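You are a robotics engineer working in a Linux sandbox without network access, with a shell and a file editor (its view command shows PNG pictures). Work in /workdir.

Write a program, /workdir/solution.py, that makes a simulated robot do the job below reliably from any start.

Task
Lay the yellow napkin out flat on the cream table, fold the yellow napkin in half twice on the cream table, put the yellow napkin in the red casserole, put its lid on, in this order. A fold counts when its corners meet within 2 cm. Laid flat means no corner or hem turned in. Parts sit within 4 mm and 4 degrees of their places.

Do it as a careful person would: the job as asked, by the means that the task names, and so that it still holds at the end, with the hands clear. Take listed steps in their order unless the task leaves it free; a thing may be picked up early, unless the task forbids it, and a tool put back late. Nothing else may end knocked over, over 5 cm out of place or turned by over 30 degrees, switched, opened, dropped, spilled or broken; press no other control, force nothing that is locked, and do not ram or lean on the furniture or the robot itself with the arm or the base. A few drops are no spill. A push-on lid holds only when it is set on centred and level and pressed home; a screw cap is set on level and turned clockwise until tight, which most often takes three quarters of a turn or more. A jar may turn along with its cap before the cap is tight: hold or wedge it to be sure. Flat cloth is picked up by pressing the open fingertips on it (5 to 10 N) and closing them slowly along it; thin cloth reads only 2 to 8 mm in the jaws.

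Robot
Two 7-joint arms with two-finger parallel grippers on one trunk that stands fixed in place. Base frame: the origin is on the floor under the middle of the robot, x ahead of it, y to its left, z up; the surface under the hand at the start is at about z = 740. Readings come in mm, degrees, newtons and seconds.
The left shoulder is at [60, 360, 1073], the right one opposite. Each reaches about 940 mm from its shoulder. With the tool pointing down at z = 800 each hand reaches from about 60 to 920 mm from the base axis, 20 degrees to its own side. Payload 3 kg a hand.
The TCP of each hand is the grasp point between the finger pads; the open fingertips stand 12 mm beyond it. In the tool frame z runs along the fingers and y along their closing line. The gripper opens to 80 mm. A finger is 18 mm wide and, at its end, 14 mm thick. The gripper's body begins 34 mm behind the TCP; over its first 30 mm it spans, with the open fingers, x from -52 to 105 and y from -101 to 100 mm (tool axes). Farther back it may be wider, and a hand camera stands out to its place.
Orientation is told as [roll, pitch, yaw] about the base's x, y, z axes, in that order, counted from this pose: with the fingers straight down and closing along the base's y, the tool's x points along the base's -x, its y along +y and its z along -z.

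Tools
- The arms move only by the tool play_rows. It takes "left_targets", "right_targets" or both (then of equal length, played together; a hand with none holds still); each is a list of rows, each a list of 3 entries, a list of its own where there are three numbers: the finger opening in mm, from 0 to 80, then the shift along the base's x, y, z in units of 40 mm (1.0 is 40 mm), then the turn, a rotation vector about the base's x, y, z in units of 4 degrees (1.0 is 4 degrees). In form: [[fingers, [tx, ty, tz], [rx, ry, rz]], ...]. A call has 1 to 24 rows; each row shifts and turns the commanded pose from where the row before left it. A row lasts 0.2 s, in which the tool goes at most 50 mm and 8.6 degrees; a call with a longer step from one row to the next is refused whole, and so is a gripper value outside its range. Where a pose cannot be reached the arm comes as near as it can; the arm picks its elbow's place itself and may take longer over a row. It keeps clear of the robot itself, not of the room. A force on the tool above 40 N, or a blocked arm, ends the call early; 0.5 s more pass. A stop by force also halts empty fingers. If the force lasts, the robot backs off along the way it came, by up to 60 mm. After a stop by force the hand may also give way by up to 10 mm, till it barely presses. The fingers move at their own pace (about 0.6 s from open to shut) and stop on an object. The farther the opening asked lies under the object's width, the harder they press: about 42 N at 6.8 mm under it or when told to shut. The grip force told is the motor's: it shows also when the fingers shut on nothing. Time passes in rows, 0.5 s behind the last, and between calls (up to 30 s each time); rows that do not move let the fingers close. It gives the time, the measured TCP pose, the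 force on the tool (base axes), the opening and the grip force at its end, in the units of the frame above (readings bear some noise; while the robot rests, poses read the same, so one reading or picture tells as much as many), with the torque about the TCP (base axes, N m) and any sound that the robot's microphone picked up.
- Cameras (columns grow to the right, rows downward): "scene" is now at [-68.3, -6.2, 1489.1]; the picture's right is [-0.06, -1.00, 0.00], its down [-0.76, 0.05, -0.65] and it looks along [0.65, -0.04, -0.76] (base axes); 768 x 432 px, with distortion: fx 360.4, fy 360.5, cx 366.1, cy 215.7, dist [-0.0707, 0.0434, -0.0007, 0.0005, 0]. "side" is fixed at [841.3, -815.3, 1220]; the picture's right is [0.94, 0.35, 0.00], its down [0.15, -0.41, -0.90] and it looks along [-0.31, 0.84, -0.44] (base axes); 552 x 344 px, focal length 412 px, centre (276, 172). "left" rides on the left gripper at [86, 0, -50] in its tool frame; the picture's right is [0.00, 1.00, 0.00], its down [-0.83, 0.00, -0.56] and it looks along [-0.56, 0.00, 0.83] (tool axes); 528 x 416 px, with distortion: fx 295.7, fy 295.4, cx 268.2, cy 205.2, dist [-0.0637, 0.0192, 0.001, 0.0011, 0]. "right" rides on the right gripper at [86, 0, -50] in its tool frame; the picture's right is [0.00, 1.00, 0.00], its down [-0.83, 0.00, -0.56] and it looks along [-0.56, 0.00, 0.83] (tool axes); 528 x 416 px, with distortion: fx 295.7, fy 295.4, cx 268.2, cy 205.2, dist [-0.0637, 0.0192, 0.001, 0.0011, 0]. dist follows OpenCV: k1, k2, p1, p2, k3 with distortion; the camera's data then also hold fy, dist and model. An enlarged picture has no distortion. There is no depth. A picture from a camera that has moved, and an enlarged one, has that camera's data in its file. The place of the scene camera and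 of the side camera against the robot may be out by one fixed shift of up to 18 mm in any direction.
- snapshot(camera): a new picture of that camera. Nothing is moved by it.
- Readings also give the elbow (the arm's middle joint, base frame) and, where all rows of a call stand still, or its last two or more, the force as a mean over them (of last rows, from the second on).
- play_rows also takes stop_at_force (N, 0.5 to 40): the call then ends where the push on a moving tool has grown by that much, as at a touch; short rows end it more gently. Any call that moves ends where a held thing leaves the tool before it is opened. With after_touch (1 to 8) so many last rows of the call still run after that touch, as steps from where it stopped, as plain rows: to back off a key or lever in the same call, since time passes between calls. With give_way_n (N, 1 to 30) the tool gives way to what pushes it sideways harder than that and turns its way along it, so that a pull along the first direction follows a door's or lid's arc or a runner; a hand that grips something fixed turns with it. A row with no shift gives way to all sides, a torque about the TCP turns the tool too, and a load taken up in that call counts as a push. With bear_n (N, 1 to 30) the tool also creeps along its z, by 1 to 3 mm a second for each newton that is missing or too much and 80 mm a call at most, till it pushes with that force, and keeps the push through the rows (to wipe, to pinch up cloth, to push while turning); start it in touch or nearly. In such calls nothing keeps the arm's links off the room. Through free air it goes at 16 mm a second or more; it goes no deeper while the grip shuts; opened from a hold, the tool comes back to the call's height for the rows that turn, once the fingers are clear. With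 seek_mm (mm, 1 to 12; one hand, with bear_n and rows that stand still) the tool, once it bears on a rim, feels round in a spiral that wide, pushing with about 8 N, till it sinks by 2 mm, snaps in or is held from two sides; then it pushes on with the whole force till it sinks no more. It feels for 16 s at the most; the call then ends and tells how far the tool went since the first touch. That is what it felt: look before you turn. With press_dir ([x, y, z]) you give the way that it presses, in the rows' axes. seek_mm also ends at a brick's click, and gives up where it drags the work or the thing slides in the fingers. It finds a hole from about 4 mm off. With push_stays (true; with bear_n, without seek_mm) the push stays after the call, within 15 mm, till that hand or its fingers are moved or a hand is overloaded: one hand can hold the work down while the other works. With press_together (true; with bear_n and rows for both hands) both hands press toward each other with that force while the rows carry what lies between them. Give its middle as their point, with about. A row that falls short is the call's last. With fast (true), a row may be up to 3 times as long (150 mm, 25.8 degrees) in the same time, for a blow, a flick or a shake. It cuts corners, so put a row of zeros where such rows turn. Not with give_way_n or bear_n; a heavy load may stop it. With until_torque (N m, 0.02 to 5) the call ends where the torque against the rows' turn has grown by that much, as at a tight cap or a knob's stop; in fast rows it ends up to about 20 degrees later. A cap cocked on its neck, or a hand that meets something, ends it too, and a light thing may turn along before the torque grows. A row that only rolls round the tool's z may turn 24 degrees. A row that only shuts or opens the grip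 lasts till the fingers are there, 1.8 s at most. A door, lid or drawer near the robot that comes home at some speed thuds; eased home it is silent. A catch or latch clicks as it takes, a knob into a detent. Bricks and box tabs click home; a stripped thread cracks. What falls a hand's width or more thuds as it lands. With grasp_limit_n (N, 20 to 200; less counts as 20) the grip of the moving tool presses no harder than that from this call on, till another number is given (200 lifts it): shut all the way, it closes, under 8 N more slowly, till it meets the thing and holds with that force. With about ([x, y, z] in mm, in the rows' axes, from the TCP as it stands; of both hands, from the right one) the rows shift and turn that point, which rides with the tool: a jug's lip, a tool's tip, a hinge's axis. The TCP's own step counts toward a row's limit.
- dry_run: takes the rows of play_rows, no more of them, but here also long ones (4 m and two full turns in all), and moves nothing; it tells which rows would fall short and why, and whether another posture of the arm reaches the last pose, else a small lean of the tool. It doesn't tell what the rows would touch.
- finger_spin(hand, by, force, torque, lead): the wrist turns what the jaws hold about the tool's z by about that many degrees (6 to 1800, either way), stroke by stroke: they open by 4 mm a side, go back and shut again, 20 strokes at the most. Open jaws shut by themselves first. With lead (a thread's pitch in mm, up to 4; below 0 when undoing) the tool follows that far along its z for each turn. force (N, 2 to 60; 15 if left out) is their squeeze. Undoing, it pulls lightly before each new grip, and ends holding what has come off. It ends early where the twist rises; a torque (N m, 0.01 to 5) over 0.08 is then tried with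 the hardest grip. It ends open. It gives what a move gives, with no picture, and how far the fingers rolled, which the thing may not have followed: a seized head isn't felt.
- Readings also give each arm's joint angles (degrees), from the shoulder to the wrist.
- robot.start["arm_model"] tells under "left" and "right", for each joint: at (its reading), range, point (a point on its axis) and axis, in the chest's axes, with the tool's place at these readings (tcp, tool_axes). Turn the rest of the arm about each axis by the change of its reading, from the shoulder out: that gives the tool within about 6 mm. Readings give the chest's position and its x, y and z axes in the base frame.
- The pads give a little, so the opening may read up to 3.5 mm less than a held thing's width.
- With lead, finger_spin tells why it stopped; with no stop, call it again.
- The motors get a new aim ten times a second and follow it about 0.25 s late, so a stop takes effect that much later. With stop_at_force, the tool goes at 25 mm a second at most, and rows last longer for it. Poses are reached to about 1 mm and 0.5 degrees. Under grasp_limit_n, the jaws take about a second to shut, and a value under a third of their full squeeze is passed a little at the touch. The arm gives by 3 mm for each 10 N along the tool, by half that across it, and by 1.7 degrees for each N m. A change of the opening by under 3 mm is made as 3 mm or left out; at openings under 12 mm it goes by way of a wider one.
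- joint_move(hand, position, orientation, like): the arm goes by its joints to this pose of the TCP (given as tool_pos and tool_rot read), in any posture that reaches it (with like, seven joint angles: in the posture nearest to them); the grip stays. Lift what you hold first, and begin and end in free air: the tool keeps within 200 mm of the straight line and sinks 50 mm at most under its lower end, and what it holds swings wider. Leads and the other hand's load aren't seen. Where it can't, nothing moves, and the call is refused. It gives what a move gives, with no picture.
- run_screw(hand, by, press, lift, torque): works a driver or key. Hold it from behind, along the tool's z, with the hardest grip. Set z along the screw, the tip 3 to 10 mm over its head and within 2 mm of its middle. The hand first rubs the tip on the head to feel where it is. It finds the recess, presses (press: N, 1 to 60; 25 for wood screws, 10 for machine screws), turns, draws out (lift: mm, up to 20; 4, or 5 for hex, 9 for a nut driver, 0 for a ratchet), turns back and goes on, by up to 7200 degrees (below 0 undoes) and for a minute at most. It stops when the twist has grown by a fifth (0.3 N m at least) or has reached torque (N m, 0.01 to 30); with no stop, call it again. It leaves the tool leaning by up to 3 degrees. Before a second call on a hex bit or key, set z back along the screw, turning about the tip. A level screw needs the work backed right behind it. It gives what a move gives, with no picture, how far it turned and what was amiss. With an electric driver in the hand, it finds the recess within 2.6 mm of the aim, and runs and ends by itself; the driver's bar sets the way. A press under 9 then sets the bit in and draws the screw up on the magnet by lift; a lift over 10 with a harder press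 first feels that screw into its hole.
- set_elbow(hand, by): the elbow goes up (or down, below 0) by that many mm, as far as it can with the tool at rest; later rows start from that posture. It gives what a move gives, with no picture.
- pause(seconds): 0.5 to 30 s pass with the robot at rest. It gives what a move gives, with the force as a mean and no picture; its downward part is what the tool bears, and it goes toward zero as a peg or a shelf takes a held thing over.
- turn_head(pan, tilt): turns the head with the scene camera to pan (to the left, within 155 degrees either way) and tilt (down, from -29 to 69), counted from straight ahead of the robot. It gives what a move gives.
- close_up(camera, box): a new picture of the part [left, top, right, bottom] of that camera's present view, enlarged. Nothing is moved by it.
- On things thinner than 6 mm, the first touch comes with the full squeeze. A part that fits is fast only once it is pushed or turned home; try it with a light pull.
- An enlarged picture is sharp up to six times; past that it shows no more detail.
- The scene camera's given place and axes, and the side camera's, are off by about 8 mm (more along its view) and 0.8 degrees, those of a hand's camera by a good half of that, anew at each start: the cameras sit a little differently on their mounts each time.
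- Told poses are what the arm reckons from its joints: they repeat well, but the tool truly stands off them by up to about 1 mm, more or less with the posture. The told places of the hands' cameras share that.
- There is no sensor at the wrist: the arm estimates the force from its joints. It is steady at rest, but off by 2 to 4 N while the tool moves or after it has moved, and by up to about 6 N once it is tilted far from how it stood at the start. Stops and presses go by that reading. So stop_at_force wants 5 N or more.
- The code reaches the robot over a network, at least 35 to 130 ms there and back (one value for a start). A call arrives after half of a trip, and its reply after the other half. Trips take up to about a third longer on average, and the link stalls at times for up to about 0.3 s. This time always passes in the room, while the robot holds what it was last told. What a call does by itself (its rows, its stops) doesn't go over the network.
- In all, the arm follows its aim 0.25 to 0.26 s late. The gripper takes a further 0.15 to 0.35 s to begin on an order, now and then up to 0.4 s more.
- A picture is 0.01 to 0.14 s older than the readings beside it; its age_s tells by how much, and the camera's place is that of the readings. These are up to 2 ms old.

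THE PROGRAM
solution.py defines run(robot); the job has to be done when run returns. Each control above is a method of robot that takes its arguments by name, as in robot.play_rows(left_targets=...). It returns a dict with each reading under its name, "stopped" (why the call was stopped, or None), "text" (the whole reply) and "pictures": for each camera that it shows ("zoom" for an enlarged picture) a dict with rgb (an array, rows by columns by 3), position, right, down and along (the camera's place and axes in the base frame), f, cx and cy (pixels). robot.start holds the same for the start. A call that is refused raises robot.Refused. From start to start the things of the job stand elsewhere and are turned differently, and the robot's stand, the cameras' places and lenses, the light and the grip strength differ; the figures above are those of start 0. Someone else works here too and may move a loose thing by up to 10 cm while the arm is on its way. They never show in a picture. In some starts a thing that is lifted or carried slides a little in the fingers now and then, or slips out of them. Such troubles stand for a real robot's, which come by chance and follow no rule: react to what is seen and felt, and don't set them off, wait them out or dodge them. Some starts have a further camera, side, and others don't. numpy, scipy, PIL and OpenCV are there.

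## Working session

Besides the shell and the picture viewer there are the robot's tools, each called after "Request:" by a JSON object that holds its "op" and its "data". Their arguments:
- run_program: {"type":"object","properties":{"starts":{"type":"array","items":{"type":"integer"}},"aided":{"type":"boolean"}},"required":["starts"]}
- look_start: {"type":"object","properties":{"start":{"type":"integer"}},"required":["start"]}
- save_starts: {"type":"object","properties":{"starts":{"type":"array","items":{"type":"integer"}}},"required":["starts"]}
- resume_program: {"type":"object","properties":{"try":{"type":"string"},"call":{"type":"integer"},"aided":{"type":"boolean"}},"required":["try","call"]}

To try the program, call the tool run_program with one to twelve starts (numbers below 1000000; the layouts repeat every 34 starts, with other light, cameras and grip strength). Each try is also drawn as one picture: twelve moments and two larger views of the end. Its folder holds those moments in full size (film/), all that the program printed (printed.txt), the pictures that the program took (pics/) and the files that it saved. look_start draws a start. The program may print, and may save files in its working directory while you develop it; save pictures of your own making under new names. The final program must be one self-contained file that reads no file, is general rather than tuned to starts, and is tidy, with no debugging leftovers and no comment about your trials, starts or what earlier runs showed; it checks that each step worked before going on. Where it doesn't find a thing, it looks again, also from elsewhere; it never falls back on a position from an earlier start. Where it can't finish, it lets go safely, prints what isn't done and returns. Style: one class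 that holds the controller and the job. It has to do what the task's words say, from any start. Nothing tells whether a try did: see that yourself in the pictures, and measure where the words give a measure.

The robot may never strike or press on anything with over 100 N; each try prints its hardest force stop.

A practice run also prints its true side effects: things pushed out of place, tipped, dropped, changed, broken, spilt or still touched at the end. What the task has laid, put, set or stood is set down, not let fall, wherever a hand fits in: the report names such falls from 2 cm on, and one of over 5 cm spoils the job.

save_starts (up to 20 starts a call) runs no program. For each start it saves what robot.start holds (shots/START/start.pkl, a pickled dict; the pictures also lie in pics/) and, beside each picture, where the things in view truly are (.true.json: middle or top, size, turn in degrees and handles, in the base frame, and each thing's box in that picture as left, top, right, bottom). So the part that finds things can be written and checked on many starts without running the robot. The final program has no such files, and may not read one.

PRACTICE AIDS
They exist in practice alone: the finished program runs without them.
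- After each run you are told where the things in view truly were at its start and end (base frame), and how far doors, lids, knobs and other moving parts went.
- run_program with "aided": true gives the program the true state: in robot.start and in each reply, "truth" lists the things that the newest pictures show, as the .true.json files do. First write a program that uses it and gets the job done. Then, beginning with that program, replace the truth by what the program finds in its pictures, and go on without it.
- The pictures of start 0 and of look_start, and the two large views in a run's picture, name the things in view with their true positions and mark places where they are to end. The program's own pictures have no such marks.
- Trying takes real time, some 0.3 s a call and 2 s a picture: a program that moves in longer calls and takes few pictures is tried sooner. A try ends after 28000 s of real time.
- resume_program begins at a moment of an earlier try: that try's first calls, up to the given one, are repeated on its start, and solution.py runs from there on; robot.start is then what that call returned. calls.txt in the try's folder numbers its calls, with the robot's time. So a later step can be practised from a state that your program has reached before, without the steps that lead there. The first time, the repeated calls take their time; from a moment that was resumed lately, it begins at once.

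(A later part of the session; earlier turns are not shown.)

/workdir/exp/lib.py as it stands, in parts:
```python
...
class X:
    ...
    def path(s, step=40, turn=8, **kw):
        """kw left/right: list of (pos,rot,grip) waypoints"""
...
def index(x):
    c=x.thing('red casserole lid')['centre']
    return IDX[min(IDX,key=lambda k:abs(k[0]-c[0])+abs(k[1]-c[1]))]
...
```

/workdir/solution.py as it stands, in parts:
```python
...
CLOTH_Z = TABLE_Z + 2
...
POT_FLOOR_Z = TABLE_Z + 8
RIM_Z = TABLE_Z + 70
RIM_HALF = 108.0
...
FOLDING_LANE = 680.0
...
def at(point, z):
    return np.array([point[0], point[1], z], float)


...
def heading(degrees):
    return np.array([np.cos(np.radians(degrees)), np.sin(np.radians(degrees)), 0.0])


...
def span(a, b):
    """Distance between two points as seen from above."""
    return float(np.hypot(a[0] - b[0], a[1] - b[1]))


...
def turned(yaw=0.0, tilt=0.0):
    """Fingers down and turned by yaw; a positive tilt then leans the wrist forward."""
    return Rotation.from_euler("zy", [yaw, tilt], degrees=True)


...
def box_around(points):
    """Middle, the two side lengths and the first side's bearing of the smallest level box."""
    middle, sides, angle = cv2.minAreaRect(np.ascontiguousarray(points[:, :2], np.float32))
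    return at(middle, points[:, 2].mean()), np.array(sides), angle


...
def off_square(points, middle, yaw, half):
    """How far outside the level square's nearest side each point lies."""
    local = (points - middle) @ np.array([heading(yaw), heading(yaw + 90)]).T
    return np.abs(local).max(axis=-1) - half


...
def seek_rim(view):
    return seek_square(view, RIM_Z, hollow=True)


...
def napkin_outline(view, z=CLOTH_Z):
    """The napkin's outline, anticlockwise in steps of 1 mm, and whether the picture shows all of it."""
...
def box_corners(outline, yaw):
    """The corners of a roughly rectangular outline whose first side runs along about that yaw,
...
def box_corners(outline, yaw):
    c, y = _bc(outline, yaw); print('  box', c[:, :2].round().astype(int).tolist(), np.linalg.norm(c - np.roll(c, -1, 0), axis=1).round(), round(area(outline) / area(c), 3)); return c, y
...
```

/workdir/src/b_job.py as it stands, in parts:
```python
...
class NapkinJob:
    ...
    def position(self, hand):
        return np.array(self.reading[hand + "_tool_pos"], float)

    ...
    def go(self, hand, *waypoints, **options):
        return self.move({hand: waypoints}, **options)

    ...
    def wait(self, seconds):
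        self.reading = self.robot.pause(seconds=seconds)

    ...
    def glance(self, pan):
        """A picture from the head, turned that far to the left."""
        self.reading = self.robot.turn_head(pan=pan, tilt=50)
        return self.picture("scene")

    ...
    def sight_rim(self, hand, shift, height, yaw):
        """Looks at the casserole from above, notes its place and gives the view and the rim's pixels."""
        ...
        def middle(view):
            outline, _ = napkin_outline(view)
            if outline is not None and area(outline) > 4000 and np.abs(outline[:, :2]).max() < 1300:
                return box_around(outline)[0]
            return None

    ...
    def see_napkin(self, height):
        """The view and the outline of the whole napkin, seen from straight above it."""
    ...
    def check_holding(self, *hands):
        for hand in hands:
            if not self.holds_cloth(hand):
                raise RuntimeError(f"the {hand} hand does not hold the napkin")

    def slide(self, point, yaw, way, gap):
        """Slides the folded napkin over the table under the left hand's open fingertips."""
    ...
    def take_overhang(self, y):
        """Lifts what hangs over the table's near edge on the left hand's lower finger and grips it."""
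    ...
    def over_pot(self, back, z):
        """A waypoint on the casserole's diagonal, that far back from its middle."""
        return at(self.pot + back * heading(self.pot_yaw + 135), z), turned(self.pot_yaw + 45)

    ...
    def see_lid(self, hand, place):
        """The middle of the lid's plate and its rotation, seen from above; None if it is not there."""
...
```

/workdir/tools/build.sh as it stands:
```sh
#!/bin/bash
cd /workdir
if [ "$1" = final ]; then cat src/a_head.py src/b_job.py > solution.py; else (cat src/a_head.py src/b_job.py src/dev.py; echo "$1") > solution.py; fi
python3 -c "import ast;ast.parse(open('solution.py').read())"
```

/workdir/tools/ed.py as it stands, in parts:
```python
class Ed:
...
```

```bash
cd /workdir; sed -n 360,703p src/b_job.py
```

```text
                           (sided(taker, 600, 260, 990), level)]})
        self.take_posture(holder, hook.tolist(), HOOK_POSTURE[holder])
        offset = None
        for attempt in range(6):
            turn = turned(40 * SIDE[holder] * ((2 * attempt + twist) % 3))
            self.move({holder: [(None, turn)], taker: [(sided(taker, 610, 170, 980), level, 80)]})
            self.wait(2)
            views = []
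            for x in (610, 530, 450):
                self.go(taker, (sided(taker, x, 170, 980),))
                views.append(self.picture(taker))
            self.check_holding(holder)
            if (tip := hanging_tip(views, hook)) is not None:
                offset = turn.inv().apply(tip - hook)
            if offset is None:
                continue
            spot = hook + turn.apply(offset) + (22 + 2 * attempt) * UP + 9 * fingers(level)
            self.go(taker, (spot - 80 * fingers(level),), (spot,), step=30)
            self.grip([taker], [0, 0])
            if self.holds_cloth(taker):
                return float(np.linalg.norm(offset)) - 2 * attempt
            self.go(taker, (None, None, 80), (spot - 120 * fingers(level),))
        raise RuntimeError("the hanging napkin's tip could not be taken")

    def hand_over(self, holder, length):
        """Leaves the napkin to the hand that took its tip, so that it unfolds as it hangs anew."""
        taker = OTHER[holder]
        self.move({taker: [(sided(taker, 500, 60, 1170), turned(-90 * SIDE[taker]) * turned(0, -45))],
                   holder: [(sided(taker, 500, 60 - 0.85 * length, 1190), turned())]}, step=30)
        self.grip([holder], [50] * 3)
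        self.move({taker: [(sided(taker, 500, 120, 1220), turned(-90 * SIDE[taker]))],
                   holder: [(self.position(holder) + sided(holder, 0, 80, 30),)]}, step=30)
        self.check_holding(taker)
        return taker

    def lay_triangle(self, holder, width):
        """Lays the napkin down from two opposite corners, so that a third one points away; gives that one."""
        taker, x, y = OTHER[holder], self.edge + 80, self.line
        self.move({holder: [(sided(holder, 500, 90, 1220),)],
                   taker: [([500, self.position(taker)[1] + 150 * SIDE[taker], 1030],
                            turned(-90 * SIDE[taker]) * turned(0, -45))]}, step=35)
        way = [(x + 275, 1060), (x + 265, 1010), (x + 190, 940), (x + 50, 790), (x, TABLE_Z + 24)]
        aside = Rotation.from_euler("x", 16, degrees=True) * turned(30)
        self.move({"left": [([480, 40 + width / 2, 1100], turned(-90))] + [([a, y + width, z],) for a, z in way],
                   "right": [([480, 40 - width / 2, 1100], aside)] + [([a, y, z],) for a, z in way]}, step=35)
        self.check_holding("right")
        self.grip(["left"], [36, 36])
        self.napkin = np.array([x + 80, y + 190, CLOTH_Z])
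        view = self.look("left", self.napkin, 380)
        outline, _ = napkin_outline(view)
        held = self.position("right")
        for corner in [] if outline is None else outline_corners(view, outline):
            hem = corner["point"] - held
            if corner["real"] > REAL and 205 < span(corner["point"], held) < 320 \
                    and hem[0] > 100 and hem @ corner["back"] < -200:
                return corner
        return None

    def spread(self, corner):
        """Holds the napkin by one hem and, if it hangs as a whole sheet, lays it down so that the pinched
        corners hang over the table's edge. Else it is left to the right hand."""
        spot = corner["point"] + 22 * corner["back"] + 33 * corner["onward"]
        if not self.pinch_up("left", spot, wrap(bearing(corner["back"]), 360, -90)):
            return False
        y, far = self.line, max(540.0, self.edge + 260)
        self.move({"left": [(at(spot, 850),), ([450, y + 215, 1050], turned(-90))],
                   "right": [(self.position("right") + 90 * UP,), ([450, y, 1050], turned(90))]}, step=30)
        width = self.pull_taut(50, 6, 2)

        def station(x, z, lean):
            aside = Rotation.from_euler("x", -30 * lean, degrees=True)
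            return {"left": ([x, y + width, z], aside * turned(-90, 20 * lean)),
                    "right": ([x, y, z], turned(90, 30 * lean))}

        self.carry([station(far, 1040, 0)])
        self.wait(1)
        sheet = np.stack(np.broadcast_arrays(far, np.arange(y - 70, y + 330, 4), np.arange(720, 1080, 4)[:, None]), axis=-1)
        if 16 * (sample(self.glance(15), "yellow", sheet) > 0.16).sum() < 0.64 * NAPKIN ** 2:
            self.carry([station(far - 40, 1150, 0)])
            self.grip(["left"], [50] * 3)
            self.go("left", (self.position("left") + [0, 90, 30],))
            return False
        self.carry([station(far - 10, 1000, 0), station(far - 90, 915, 0), station(self.edge + 60, 820, 0.6),
                    station(self.edge - 15, 778, 1)], step=20)
        self.grip(HANDS, [30, 50, 50])
        self.move({hand: [(self.position(hand) + [-25, 0, 15],), (self.position(hand) + [-10, 0, 70],),
                          (self.position(hand) + [170, 0, 160],)] for hand in HANDS})
        self.napkin = np.array([self.edge + 90, y + 120, CLOTH_Z])
        self.park("right")
        return True

    def draw_in(self):
        """Presses on the two far corners and draws the overhanging hem on to the table."""
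        _, outline = self.see_napkin(380)
        spots = {}
        for hand, side in (("left", 1), ("right", -1)):
            corner = outline[np.argmax(outline @ heading(45 * side))]
            point = corner + 36 * heading(bearing(self.napkin - corner))
            point[1] = max(point[1], self.pot[1] + 235)
            spots[hand] = point, turned(-90 * side, 5 + 5 * side)
        for z in (900, TABLE_Z + 30, TABLE_Z + 17):
            self.move({hand: [(at(point, z), rotation, 14)] for hand, (point, rotation) in spots.items()})
        self.grip(HANDS, [14] * 3, bear_n=6)
        x = max(self.edge + NAPKIN + 5, 570)
        self.move({hand: [([x, point[1], self.position(hand)[2]], rotation)]
                   for hand, (point, rotation) in spots.items()}, step=12, bear_n=6)
        self.move({hand: [(self.position(hand) + 80 * UP,)] for hand in HANDS})
        self.park("right")
        self.napkin = np.array([x - 120, self.napkin[1], CLOTH_Z])

    def lay_flat(self):
        """Opens the napkin in the air and spreads it on the table; gives its four corners."""
        holder = self.pick_up()
        for twist in range(6):
            length = self.take_hanging_tip(holder, twist)
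            if length < 335 or self.gap(holder) > 5:
                holder = self.hand_over(holder, length)
                continue
            holder, corner = "right", self.lay_triangle(holder, length - 22)
            if corner is not None and self.spread(corner):
                break
        else:
            raise RuntimeError("the napkin does not open")
        self.draw_in()
        corners = flat_corners(*self.see_napkin(400))
        if corners is None:
            raise RuntimeError("the napkin does not lie flat")
        return corners

    # ------------------------------------------------------------ folding

    def see_folded(self, height, sides):
        """The folded napkin's corners, anticlockwise from the near right one, and its yaw."""
        self.wait(1)
        _, outline = self.see_napkin(height)
        corners, yaw = box_corners(outline, 0)
        if not folded_to(outline, corners, sides):
            raise RuntimeError("the fold's corners do not meet")
        return corners, yaw

    def first_fold(self, corners):
        """Lifts the flat napkin by its middle line and lays it down with one half on the other."""
        right, left = corners[:2].mean(axis=0), corners[2:].mean(axis=0)
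        yaw = bearing(left - right)
        spots = {"right": (right + 25 * heading(yaw), yaw), "left": (left - 25 * heading(yaw), yaw - 180)}
        self.carry([{hand: (at(point, 900) + 30 * heading(turn + 180), turned(turn))
                     for hand, (point, turn) in spots.items()}], step=38)
        if self.pinch(spots, 56, 7):
            raise RuntimeError("the flat napkin could not be pinched")
        width = span(spots["left"][0], spots["right"][0])

        def station(x, z, tilt):
            return {"left": ([self.edge + x, self.line + width, z], turned(-90, tilt)),
                    "right": ([self.edge + x, self.line, z], turned(90, tilt))}

        self.carry([{hand: (at(point, 850),) for hand, (point, _) in spots.items()}, station(150, 935, 10)])
        width = self.pull_taut(25, 5, 3)
        end = max(190.0, 490 - self.edge)
        self.carry([station(-15, 935, 45), station(-15, 830, 45), station(50, 815, 40), station(130, 785, 25),
                    station(end, 764, 15)])
        self.check_holding(*HANDS)
        self.move({hand: [(None, None, 24), (None,), (self.position(hand) + [22, 0, 12],),
                          (self.position(hand) + [22, 0, 60],)] for hand in HANDS}, step=15)
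        self.park("right")
        self.napkin = np.array([self.edge + end - 50, self.line + 120, CLOTH_Z])
        return self.see_folded(330, [(136, 158), (282, 318), (136, 158), (282, 308)])

    def line_up_strip(self, corners, yaw):
        """Slides the strip round until one end hangs over the table's edge. Gives the two ends of its
        open side and how far that side hangs over."""
        y, open_side = FOLDING_LANE, span(corners[0], corners[3])
        goal = self.edge + (open_side + span(corners[1], corners[2])) / 2 - OVERHANG
        self.slide(corners[[0, 3]].mean(axis=0) + 68 * heading(yaw) + 20 * heading(yaw + 90), yaw,
                   [([self.edge + 230, y - 90], 55), ([self.edge + 170, y], 90), ([goal - 172, y], 90)], 80)
        self.napkin = np.array([goal - NAPKIN / 2, y, CLOTH_Z])
        for _ in range(5):
            near, far, far_fold, _ = box_corners(self.see_napkin(350)[1], 0)[0]
            end, yaw = (far + far_fold) / 2, bearing(far - near)
            if abs(yaw) < 3 and abs(end[0] - goal) < 4:
                return near, far, self.edge + open_side - far[0]
            self.slide(end - 146 * heading(yaw) - 6 * heading(yaw + 90), yaw + 90, [([goal - 147, y], 90)], 80)
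        raise RuntimeError("the strip does not lie square to the table's edge")

    def second_fold(self, near, far, overhang):
        """Takes the strip's overhanging end and lays its corners on those of the far end."""
        self.take_overhang(near[1] + 62)
        start, end = self.edge - 5, far[0] - overhang - 1
        arc = []
        for share in np.arange(1, 9) / 8:
            rotation = turned(90, -75 + 105 * share)
            tip = np.array([start + (end - start) * (1 - np.cos(np.pi * share)) / 2, near[1] + 62 + (far - near)[1] * share,
                            CLOTH_Z + 20 * share + 0.4 * (end - start) * np.sin(np.pi * share)])
            arc.append((tip - FINGERTIP * fingers(rotation), rotation))
        self.go("left", *arc, (tip + (FINGERTIP - 1) * UP, turned(90)), step=20)
        self.check_holding("left")
        self.grip(["left"], [20, 45, 70, 70])
        self.go("left", (self.position("left") + 60 * UP,), step=15)
        self.napkin = np.array([far[0] - 70, FOLDING_LANE, CLOTH_Z])
        return self.see_folded(280, [(138, 161), (138, 160), (136, 164), (138, 174)])

    # ------------------------------------------------------------ the casserole

    def over_pot(self, back, z):
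        """A waypoint on the casserole's diagonal, that far back from its middle."""
        return at(self.pot + back * heading(self.pot_yaw + 135), z), turned(self.pot_yaw + 45)

    def stow(self, corners, yaw):
        """Takes the folded napkin by its four corners together and lays it in the casserole."""
        y, overhang = FOLDING_LANE, 40.0
        self.slide(corners[1] + 88 * heading(yaw + 135), yaw + 90,
                   [([self.edge + 150, y], 30), ([self.edge + 120, y], -45), ([self.edge - overhang + 88, y], -45)], 50)
        self.napkin = np.array([self.edge + 60, y, CLOTH_Z])
        _, outline = self.see_napkin(300)
        if not 28 < self.edge - outline[:, 0].min() < 60:
            raise RuntimeError("the napkin's corners do not reach over the table's edge")
        self.take_overhang(outline[outline[:, 0] < self.edge - 12, 1].mean())
        here = self.position("left")
        self.go("left", (here + [30, 0, 60], turned(90, -55)), ([self.edge + 110, here[1], 900], turned(90, -15)),
                ([470, 500, 1000], turned(45)), step=25)
        for _ in range(4):
            self.go("left", self.over_pot(97, 1000), step=25)
            self.wait(1)
            seen = seek_rim(self.glance(0))
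            if seen is None or span(seen[0] + self.head_error, self.pot) < 18:
                break
            self.pot, self.pot_yaw = seen[0] + self.head_error, seen[1]
        self.check_holding("left")
        self.go("left", *[self.over_pot(*place) for place in ((97, 930), (89, 913), (47, 869), (-7, 802), (-38, 783))], step=15)
        self.go("left", (None, None, 16), (None,), self.over_pot(-84, 783), self.over_pot(-84, 850), step=12)
        self.napkin = at(self.pot, CLOTH_Z)
        view, _ = self.sight_rim("left", np.zeros(3), 270, 0)
        outline, _ = napkin_outline(view, RIM_Z)
        if outline is None or off_square(outline, self.pot, self.pot_yaw, RIM_HALF).max() > 0:
            raise RuntimeError("the napkin is not inside the casserole")

    def see_lid(self, hand, place):
        """The middle of the lid's plate and its rotation, seen from above; None if it is not there."""
        view = self.look(hand, at(place, RIM_Z), 290)
        for z in (place[2], TABLE_Z + LID_PLATE, RIM_Z, TABLE_Z + 45):
            square = seek_square(view, z, hollow=False)
            pose = square and fit_lid(view, *square)
            if pose:
                return pose
        return None

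    def find_lid(self):
        """The nearer hand and the lid's pose as it sees it."""
        for _ in range(4):
            if self.lid is None:
                self.lid = self.search("lid", lambda view: seek_square(view, TABLE_Z + LID_PLATE, hollow=False)
                                       or seek_square(view, RIM_Z, hollow=False))[0]
            hand, other = HANDS if self.lid[1] > 0 else HANDS[::-1]
            self.park(other)
            pose = self.see_lid(hand, self.lid)
            aimed, self.lid = self.lid, pose and pose[0]
            if pose and span(aimed, self.lid) < 40:
                return hand, pose[1]
        raise RuntimeError("the lid is not clear to see")

    def move_lid(self, hand, turn, goal, goal_yaw):
        """Takes the lid by its knob and holds it level, with the middle of its plate just over the goal."""
        lean, yaw = lean_and_yaw(turn)
        if lean.magnitude() < np.radians(4):
            lean = Rotation.identity()
        knob = self.lid + lean.apply(UP) * LID_GRIP
        rotation = within_reach(hand, knob, lean * turned(bearing(knob - SHOULDER[hand]) / 2))
        axis = fingers(rotation)
        self.go(hand, (knob - 70 * axis, rotation, 66), (knob - 32 * axis,))
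        if not self.go(hand, (knob,), step=5, stop_at_force=12):
            raise RuntimeError("the fingers did not get round the knob")
        self.grip([hand], [0, 0, 0])
        if abs(self.gap(hand) - KNOB) > 4:
            raise RuntimeError("the knob is not in the fingers")
        rotation = turned(wrap(goal_yaw - yaw, 90)) * lean.inv() * rotation
        self.lid, seat = goal, goal + LID_GRIP * UP
        high = max(knob[2] + 20, RIM_Z + LID_PLATE + LID_GRIP + 20)
        self.go(hand, (at(knob, high), lean.inv() * self.rotation(hand)), (at(seat, high), rotation), step=25)
        self.go(hand, (seat + 22 * UP,), step=20)

    def release_lid(self, hand):
        """Lowers the lid, if the hand holds it, until it rests, and lets go of it."""
        if self.opening[hand] == 0 and self.gap(hand) > KNOB / 2:
            with suppress(*self.troubles):
                self.go(hand, (at(self.position(hand), TABLE_Z + LID_PLATE),), step=3, stop_at_force=8)
        with suppress(*self.troubles):
            self.grip([hand], [66, 66])
            self.go(hand, (self.position(hand) - 60 * fingers(self.rotation(hand)),))

    def put_lid_on(self):
        """Sets the lid on until it is seen to sit level and centred; now and then it is set aside
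        for a fresh look at the casserole."""
        for attempt in range(12):
            hand, turn = self.find_lid()
            lean, yaw = lean_and_yaw(turn)
            seat = at(self.pot, RIM_Z - LID_SINK + LID_PLATE)
            if span(self.lid, seat) < 3.5 and abs(self.lid[2] - seat[2]) < 4 \
                    and abs(wrap(yaw - self.pot_yaw, 90)) < 3 and lean.magnitude() < np.radians(1.8):
                return
            aside = attempt % 3 == 2 and span(self.lid, seat) < 220
            goal = np.array([500, self.pot[1] + 290, TABLE_Z + LID_PLATE]) if aside else seat
            try:
                self.move_lid(hand, turn, goal, self.pot_yaw)
            except self.troubles as trouble:
                print(f"Trying the lid again: {trouble}")
            self.release_lid(hand)
            if aside:
                self.sight_rim(hand, np.zeros(3), 270, 0)
        raise RuntimeError("the lid does not sit on the casserole")

    # ------------------------------------------------------------ the whole job

    def do_napkin(self):
        """Lays the napkin flat, folds it and stows it; starts over where a step goes wrong."""
        for _ in range(8):
            self.steps_done = 0
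            self.find_napkin()
            try:
                flat = self.lay_flat()
                self.steps_done = 1
                strip = self.first_fold(flat)
                self.steps_done = 2
                square = self.second_fold(*self.line_up_strip(*strip))
                self.steps_done = 3
                self.stow(*square)
                self.steps_done = 4
                return
            except self.troubles as trouble:
                print(f"Starting over with the napkin: {trouble}.")
                self.let_go()
        raise RuntimeError("too many tries went wrong")

    def run(self):
        try:
            self.survey()
            self.do_napkin()
            self.put_lid_on()
            print("The napkin lies folded in the casserole and the lid is on.")
        except self.troubles as trouble:
            print(f"Stopped, as {trouble}. Not done: {', '.join(STEPS[self.steps_done:])}.")
        self.park(*HANDS)


def run(robot):
    NapkinJob(robot).run()
```

```bash
cd /workdir; ls; ls runs 2>/dev/null | tail -20; cat tools/s.sh tools/lg.sh; cat exp/states97.py
```

```text
exp
pics
runs
shots
solution.py
src
start0
tools
view
096_start126
096_start127
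096_start128
096_start129
096_start130
096_start131
096_start132
096_start133
096_start134
096_start135
096_start136
096_start137
097_start127
097_start129
097_start130
097_start132
097_start135
097_start137
098_start135
099_start129
#!/bin/bash
# short summary of a run
/workdir/tools/lg.sh $1 "^pinch.*\[\]|^pull|^draw|pic.*(pick_u|lay_tri|draw_in|spread|line_up| stow)|^take_over|^first_fold|^second_fold|^lay_down${2:+|$2}" 230 | sed 's/ q \[.*//; s/ oc \[.*//; s/RuntimeError//; s/box \[\[.*\]\] /box /; s/ call [0-9]*//; s/open \(.*\) top/\1 top/; s/gaps//; s/take_hanging_tip/tip/' | cut -c1-150
#!/bin/bash
# lg.sh RUN "exclude pattern" width
for d in $(ls -d /workdir/runs/$1* | sort -V); do echo == ${d##*_}; grep -vE "^(  File|    |Traceback|$)|calibrate|STATE|survey|^pick_up|^lay_tri|^lay_flat|^Starting|pic.*take_hang|^let_go|${2:-^zzz}" $d/log.txt | sed 's/np.float64//g; s/ L \[.*R \[[^]]*\]//; s/\([0-9]\.[0-9]\)[0-9]\{5,\}/\1/g; s/, /,/g' | cut -c1-${3:-150}; done
STATES = {127: {'mount': {'left': [0.439, -0.259, -6.333, 0.011, 0.81, -0.112], 'right': [-1.802, 2.97, -6.815, 0.444, 0.315, 0.31], 'scene': [0.0, 0.0, 0.0, 0.0, 0.0, 0.0]}, 'pot': [414.49, -70.86, 810.0], 'pot_yaw': -0.13, 'edge': 253.5, 'line': 275.0, 'head_error': [22.5, 13.1, 0.0]}, 129: {'mount': {'left': [-7.836, 2.067, -6.013, -0.057, 0.446, 0.036], 'right': [-4.751, 0.446, 1.44, 0.212, 0.053, -0.396], 'scene': [0.0, 0.0, 0.0, 0.0, 0.0, 0.0]}, 'pot': [466.29, -69.17, 810.0], 'pot_yaw': 0.0, 'edge': 304.5, 'line': 275.0, 'head_error': [42.3, -1.2, 0.0]}, 130: {'mount': {'left': [-3.13, 1.482, -1.879, -0.783, 0.376, 0.142], 'right': [2.649, -3.822, 5.236, -0.123, -0.004, 0.064], 'scene': [0.0, 0.0, 0.0, 0.0, 0.0, 0.0]}, 'pot': [415.16, 79.82, 810.0], 'pot_yaw': 0.04, 'edge': 253.5, 'line': 309.82050368396875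, 'head_error': [-16.8, -8.2, 0.0]}, 132: {'mount': {'left': [-2.9, -2.686, -8.331, 0.085, 0.096, 0.467], 'right': [-2.93, -6.478, 4.06, -0.154, 0.188, -1.015], 'scene': [0.0, 0.0, 0.0, 0.0, 0.0, 0.0]}, 'pot': [413.52, -20.78, 810.0], 'pot_yaw': -0.22, 'edge': 253.0, 'line': 275.0, 'head_error': [21.5, -0.8, 0.0]}, 135: {'mount': {'left': [-2.485, -3.698, -1.382, -0.182, 0.261, -0.265], 'right': [3.396, 2.967, -0.947, -0.105, -0.331, 0.257], 'scene': [0.0, 0.0, 0.0, 0.0, 0.0, 0.0]}, 'pot': [414.7, -19.91, 810.0], 'pot_yaw': -0.03, 'edge': 254.0, 'line': 275.0, 'head_error': [22.7, 0.1, 0.0]}, 137: {'mount': {'left': [-2.953, -4.659, 2.727, 0.13, 0.464, -0.391], 'right': [1.998, 2.713, -7.732, 0.47, -0.149, -0.325], 'scene': [0.0, 0.0, 0.0, 0.0, 0.0, 0.0]}, 'pot': [464.96, 30.19, 810.0], 'pot_yaw': -0.11, 'edge': 304.0, 'line': 275.0, 'head_error': [5.0, -5.8, 0.0]}}
```

```bash
cd /workdir; for d in runs/097_*; do echo == $d; grep -E "pic.*(first_fold|second_fold|line_up|stow|inpot|lay_flat)|box|FAIL|Starting" $d/log.txt | sed 's/np.float64//g' | cut -c1-200; done; cat runs/098_start135/log.txt | cut -c1-220
```

```text
== runs/097_start127
FAIL take_hanging_tip 48 73 RuntimeError('the right hand does not hold the napkin')
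Starting over with the napkin: the right hand does not hold the napkin.
  pic 40 call 184 lay_flat open 1.0 top 749 pair 292 all 415 oc [[594, 269, 741], [301, 251, 741], [289, 543, 741], [585, 554, 745]]
  pic 41 call 200 first_fold open 0.51 top 756 pair 8 all 296 oc [[360, 251, 741], [364, 258, 742], [366, 545, 742], [359, 547, 741]]
  box [[360, 248], [507, 252], [509, 557], [363, 547]] [148. 305. 146. 299.] 0.983
  pic 42 call 208 line_up_strip open 0.5 top 755 pair 9 all 289 oc [[518, 611, 741], [511, 615, 742], [229, 616, 726], [232, 609, 721]]
  box [[239, 611], [520, 610], [515, 757], [244, 758]] [280. 147. 271. 147.] 0.979
  pic 43 call 219 second_fold open 0.28 top 765 pair 22 all 26 oc [[521, 608, 741], [515, 612, 742], [539, 621, 741], [524, 604, 751]]
  box [[381, 600], [532, 603], [547, 748], [386, 754]] [151. 146. 161. 153.] 1.009
  pic 44 call 234 stow open 0.28 top 767 pair 18 all 28 oc [[225, 683, 739], [232, 685, 740], [223, 668, 729], [218, 686, 750]]
  pic 45 call 248 stow open 0.1 top 1017 pair 19 all 25 oc [[350, 3, 1009], [351, 5, 1001], [337, -9, 1017], [352, 4, 1015]]
  pic 46 call 255 inpot open 0.25 top 783 pair 18 all 26 oc [[472, -118, 752], [472, -115, 751], [474, -141, 749], [490, -132, 749]]
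== runs/097_start129
  pic 20 call 85 lay_flat open 1.0 top 745 pair 295 all 418 oc [[623, 261, 741], [327, 247, 741], [321, 542, 741], [618, 547, 741]]
  pic 21 call 102 first_fold open 0.52 top 756 pair 7 all 298 oc [[365, 250, 741], [367, 256, 742], [371, 545, 742], [365, 548, 741]]
  box [[365, 249], [514, 253], [516, 559], [369, 550]] [149. 306. 147. 301.] 0.975
  pic 22 call 110 line_up_strip open 0.5 top 755 pair 8 all 294 oc [[571, 607, 741], [564, 610, 742], [278, 617, 727], [281, 611, 722]]
  box [[292, 613], [573, 608], [569, 756], [295, 762]] [281. 148. 273. 149.] 0.983
  pic 23 call 121 second_fold open 0.27 top 768 pair 8 all 12 oc [[568, 606, 741], [563, 609, 742], [575, 610, 741], [571, 601, 746]]
  box [[426, 603], [578, 602], [597, 745], [436, 757]] [152. 145. 161. 154.] 0.986
  pic 24 call 136 stow open 0.28 top 767 pair 9 all 12 oc [[276, 684, 738], [281, 685, 740], [274, 676, 739], [270, 686, 744]]
  pic 25 call 150 stow open 0.11 top 1013 pair 7 all 11 oc [[398, 1, 1008], [398, 1, 1002], [393, -4, 1010], [400, 2, 1013]]
  pic 26 call 157 inpot open 0.24 top 813 pair 11 all 21 oc [[521, -118, 758], [520, -118, 752], [523, -135, 750], [534, -132, 749]]
== runs/097_start130
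  pic 20 call 86 lay_flat open 1.0 top 745 pair 294 all 420 oc [[594, 298, 741], [295, 290, 741], [295, 584, 745], [591, 588, 741]]
  pic 21 call 103 first_fold open 0.52 top 757 pair 9 all 299 oc [[362, 284, 741], [365, 292, 742], [365, 581, 745], [359, 583, 741]]
  box [[364, 282], [511, 292], [508, 597], [362, 584]] [147. 305. 147. 302.] 0.984
  pic 22 call 111 line_up_strip open 0.51 top 756 pair 9 all 291 oc [[521, 610, 741], [513, 613, 742], [230, 617, 726], [231, 611, 721]]
  box [[243, 613], [524, 612], [516, 759], [245, 761]] [280. 147. 271. 148.] 0.975
  pic 23 call 122 second_fold open 0.28 top 767 pair 12 all 20 oc [[520, 610, 741], [512, 612, 742], [531, 618, 741], [526, 607, 743]]
  box [[381, 603], [533, 608], [541, 759], [381, 759]] [152. 152. 159. 156.] 0.968
  pic 24 call 137 stow open 0.28 top 766 pair 12 all 19 oc [[224, 688, 739], [231, 692, 741], [223, 675, 737], [219, 686, 741]]
  pic 25 call 151 stow open 0.1 top 1014 pair 9 all 20 oc [[352, 155, 1010], [355, 158, 1002], [344, 146, 1013], [350, 152, 1014]]
  pic 26 call 158 inpot open 0.22 top 792 pair 10 all 29 oc [[472, 30, 765], [471, 35, 756], [463, 8, 750], [473, 7, 749]]
== runs/097_start132
  pic 20 call 85 lay_flat open 1.0 top 743 pair 295 all 419 oc [[595, 259, 741], [300, 245, 741], [293, 540, 741], [590, 547, 741]]
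  pic 21 call 102 first_fold open 0.52 top 756 pair 7 all 297 oc [[363, 250, 743], [364, 253, 743], [365, 544, 742], [359, 547, 741]]
  box [[359, 247], [507, 251], [507, 556], [361, 547]] [148. 305. 146. 300.] 0.987
  pic 22 call 110 line_up_strip open 0.53 top 755 pair 7 all 298 oc [[530, 582, 743], [527, 584, 743], [237, 624, 740], [234, 618, 739]]
  box [[230, 620], [530, 580], [546, 726], [242, 768]] [303. 147. 307. 148.] 0.981
  pic 23 call 116 line_up_strip open 0.53 top 756 pair 7 all 294 oc [[523, 591, 743], [520, 592, 743], [231, 624, 736], [230, 618, 732]]
  box [[228, 619], [523, 589], [534, 736], [229, 769]] [297. 147. 307. 150.] 0.978
  pic 24 call 122 line_up_strip open 0.52 top 756 pair 8 all 293 oc [[521, 601, 743], [518, 602, 743], [230, 623, 732], [229, 617, 727]]
  box [[231, 617], [523, 598], [528, 746], [221, 768]] [293. 147. 307. 151.] 0.957
  pic 25 call 128 line_up_strip open 0.52 top 756 pair 8 all 292 oc [[521, 601, 743], [518, 602, 743], [230, 623, 732], [230, 617, 727]]
  box [[230, 617], [521, 600], [527, 747], [221, 768]] [292. 147. 307. 151.] 0.959
  pic 26 call 134 line_up_strip open 0.5 top 756 pair 6 all 291 oc [[520, 611, 742], [517, 612, 743], [229, 618, 728], [230, 613, 724]]
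  box [[232, 614], [521, 608], [518, 756], [222, 765]] [289. 148. 296. 151.] 0.944
  pic 27 call 145 second_fold open 0.27 top 763 pair 7 all 8 oc [[520, 611, 741], [517, 611, 742], [524, 613, 742], [522, 605, 743]]
  box [[375, 600], [524, 606], [540, 757], [384, 757]] [150. 152. 156. 157.] 0.98
  pic 28 call 160 stow open 0.28 top 763 pair 7 all 8 oc [[221, 678, 739], [224, 679, 740], [220, 674, 740], [216, 681, 742]]
  pic 29 call 174 stow open 0.1 top 1016 pair 4 all 8 oc [[346, 51, 1013], [347, 51, 1009], [344, 48, 1012], [349, 52, 1016]]
  pic 30 call 181 inpot open 0.23 top 799 pair 8 all 17 oc [[477, -72, 751], [473, -75, 751], [477, -84, 750], [484, -87, 749]]
== runs/097_start135
  pic 20 call 86 lay_flat open 1.0 top 744 pair 295 all 418 oc [[591, 263, 741], [295, 253, 741], [291, 548, 741], [590, 549, 741]]
  pic 21 call 102 first_fold open 0.52 top 756 pair 6 all 297 oc [[363, 249, 742], [364, 255, 742], [364, 545, 742], [359, 546, 741]]
  box [[362, 246], [510, 252], [508, 557], [361, 548]] [148. 304. 147. 302.] 0.975
  pic 22 call 110 line_up_strip open 0.51 top 755 pair 7 all 289 oc [[520, 615, 741], [513, 616, 742], [231, 614, 725], [232, 610, 722]]
  box [[243, 611], [523, 614], [516, 762], [246, 759]] [280. 148. 270. 149.] 0.987
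  pic 23 call 121 second_fold open 0.27 top 766 pair 10 all 15 oc [[520, 615, 741], [514, 615, 742], [528, 621, 742], [519, 613, 744]]
  box [[378, 605], [533, 612], [531, 766], [378, 759]] [156. 154. 152. 154.] 0.944
  pic 24 call 136 stow open 0.27 top 766 pair 10 all 15 oc [[224, 686, 740], [229, 690, 741], [223, 676, 742], [224, 689, 744]]
  pic 25 call 150 stow open 0.11 top 1012 pair 8 all 14 oc [[349, 53, 1011], [352, 56, 1005], [344, 47, 1012], [351, 54, 1010]]
  pic 26 call 157 inpot open 0.24 top 790 pair 13 all 22 oc [[477, -63, 754], [478, -59, 751], [475, -81, 749], [484, -72, 749]]
== runs/097_start137
  pic 20 call 85 lay_flat open 1.0 top 745 pair 295 all 419 oc [[623, 261, 741], [328, 247, 741], [321, 542, 741], [619, 548, 741]]
  pic 21 call 101 first_fold open 0.52 top 756 pair 5 all 297 oc [[367, 249, 741], [368, 254, 742], [367, 546, 742], [362, 546, 741]]
  box [[365, 247], [513, 253], [511, 558], [364, 550]] [148. 305. 146. 303.] 0.975
  pic 22 call 109 line_up_strip open 0.5 top 755 pair 5 all 292 oc [[571, 613, 741], [566, 614, 742], [279, 617, 727], [281, 613, 724]]
  box [[288, 615], [574, 611], [570, 760], [294, 763]] [286. 149. 276. 148.] 0.971
  pic 23 call 120 second_fold open 0.27 top 766 pair 9 all 13 oc [[570, 613, 741], [565, 614, 742], [578, 612, 742], [571, 605, 745]]
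  box [[428, 606], [580, 605], [594, 756], [436, 759]] [152. 151. 158. 153.] 0.975
  pic 24 call 135 stow open 0.28 top 766 pair 9 all 13 oc [[276, 682, 739], [280, 684, 740], [270, 676, 739], [269, 686, 743]]
  pic 25 call 149 stow open 0.1 top 1013 pair 8 all 13 oc [[397, 102, 1008], [399, 103, 1002], [394, 97, 1013], [401, 103, 1012]]
  pic 26 call 156 inpot open 0.24 top 809 pair 11 all 22 oc [[523, -16, 751], [522, -16, 751], [531, -31, 750], [541, -27, 749]]
cwd /workdir/runs/098_start135
STATE {'mount': {'left': [-2.485, -3.698, -1.382, -0.182, 0.261, -0.265], 'right': [3.396, 2.967, -0.947, -0.105, -0.331, 0.257], 'scene': [0.0, 0.0, 0.0, 0.0, 0.0, 0.0]}, 'pot': [414.7, -19.91, 810.0], 'pot_yaw': -0.03,
  pic 1 call 3 DEV open 0.27 top 766 pair 10 all 15 oc [[520, 615, 741], [514, 615, 742], [528, 621, 742], [519, 613, 744]]
  box [[377, 605], [533, 612], [531, 765], [379, 759]] [156. 153. 152. 155.] 0.944
cwd /workdir/runs/098_start135
  pic 2 call 9 stow_edge open 0.26 top 760 pair 11 all 16 oc [[365, 611, 741], [359, 611, 742], [374, 617, 741], [362, 608, 744]]
overhang 32.74461515470685
take_overhang 13 289  gaps 3.2 79.6 L [234.4 681.3 747.1] R [ 430.  -479.1 1060.5]
  pic 3 call 18 stow_edge open 0.08 top 994 pair 32 all 54 oc [[348, -77, 847], [343, -90, 850], [354, -103, 839], [346, -131, 852]]
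  peek 20 laid all 19 L [414.  16. 784.] 2.8 oc0 [338, -71, 749] rel [[-1, -2, 1], [5, -19, 0], [2, -18, 3]]
  pic 4 call 21 stow_edge open 0.23 top 798 pair 4 all 20 oc [[338, -71, 749], [337, -73, 750], [343, -90, 749], [340, -89, 752]]
  pic 5 call 24 stow_edge open 0.28 top 774 pair 5 all 19 oc [[338, -72, 749], [337, -73, 750], [344, -90, 749], [340, -89, 751]]
  peek 25 end all 18 L [470. -20. 998.] 80.0 oc0 [338, -72, 749] rel [[-1, -1, 1], [6, -18, 0], [2, -17, 2]]
```

```bash
cd /workdir; cat tools/ed.py; python3 - <<'E'
import sys; sys.path.insert(0,'tools')
from ed import Ed
e=Ed('src/b_job.py')
s=open('src/b_job.py').read()
a=s.index('    def over_pot(self'); b=s.index('    def see_lid(self')
new='''    def over_pot(self, left, z):
        """A waypoint over the casserole, that far to the left of its middle."""
        return at(self.pot + left * heading(self.pot_yaw + 90), z), turned(self.pot_yaw)

    def stow(self, corners, yaw):
        """Takes the folded napkin by its second fold and lays it in the casserole, the open side first."""
        y = FOLDING_LANE
        self.slide(corners[[0, 3]].mean(axis=0) + 95 * heading(yaw), yaw, [([self.edge - 32 + 95, y], 0)], 60)
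        self.napkin = np.array([self.edge + 60, y, CLOTH_Z])
        _, outline = self.see_napkin(300)
        if not 22 < self.edge - outline[:, 0].min() < 50:
            raise RuntimeError("the napkin's fold does not reach over the table's edge")
        self.take_overhang(box_around(outline)[0][1])
        here = self.position("left")
        self.go("left", (here + [30, 0, 60], turned(90, -55)), ([self.edge + 110, here[1], 900], turned(90, -15)),
                ([470, 500, 1000], turned(45)), step=25)
        for _ in range(4):
            self.go("left", self.over_pot(130, 1000), step=25)
            seen = seek_rim(self.glance(0))
            if seen is None or span(seen[0] + self.head_error, self.pot) < 18:
                break
            self.pot, self.pot_yaw = seen[0] + self.head_error, seen[1]
        self.go("left", self.over_pot(-85, 980), step=25)
        self.wait(1)
        self.check_holding("left")
        way = ((-85, 900), (-76, 884), (-45, 856), (0, 815), (36, 783))
        self.go("left", *[self.over_pot(*place) for place in way], step=12)
        self.go("left", (None, None, 16), (None,), self.over_pot(70, 783), self.over_pot(70, 850), step=12)
        self.napkin = at(self.pot, CLOTH_Z)
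        view, _ = self.sight_rim("left", np.zeros(3), 270, 0)
        outline, _ = napkin_outline(view, RIM_Z)
        if outline is None or off_square(outline, self.pot, self.pot_yaw, RIM_HALF).max() > 0:
            raise RuntimeError("the napkin is not inside the casserole")
        box_corners(napkin_outline(view, POT_FLOOR_Z + 4)[0], 0)

'''
s=s[:a]+new+s[b:]
s=s.replace("far[0] - overhang - 1\n","far[0] - overhang - 11\n")
open('src/b_job.py','w').write(s)
E
cp src/b_job.py exp/b_job_100.py
tools/build.sh 'def DEV(job):
    job.survey(); job.do_napkin()'; grep -n "overhang - 1" solution.py
```

```text
class Ed:
    def __init__(s,f): s.f=f; s.s=open(f).read()
    def rep(s,a,b):
        assert s.s.count(a)==1,(s.s.count(a),a)
        s.s=s.s.replace(a,b)
    def between(s,a,b,new):
        assert s.s.count(a)==1,(s.s.count(a),a)
        i=s.s.index(a); j=s.s.index(b,i); s.s=s.s[:i]+new+s.s[j:]
    def save(s): open(s.f,'w').write(s.s)
977:        start, end = self.edge - 5, far[0] - overhang - 11
```

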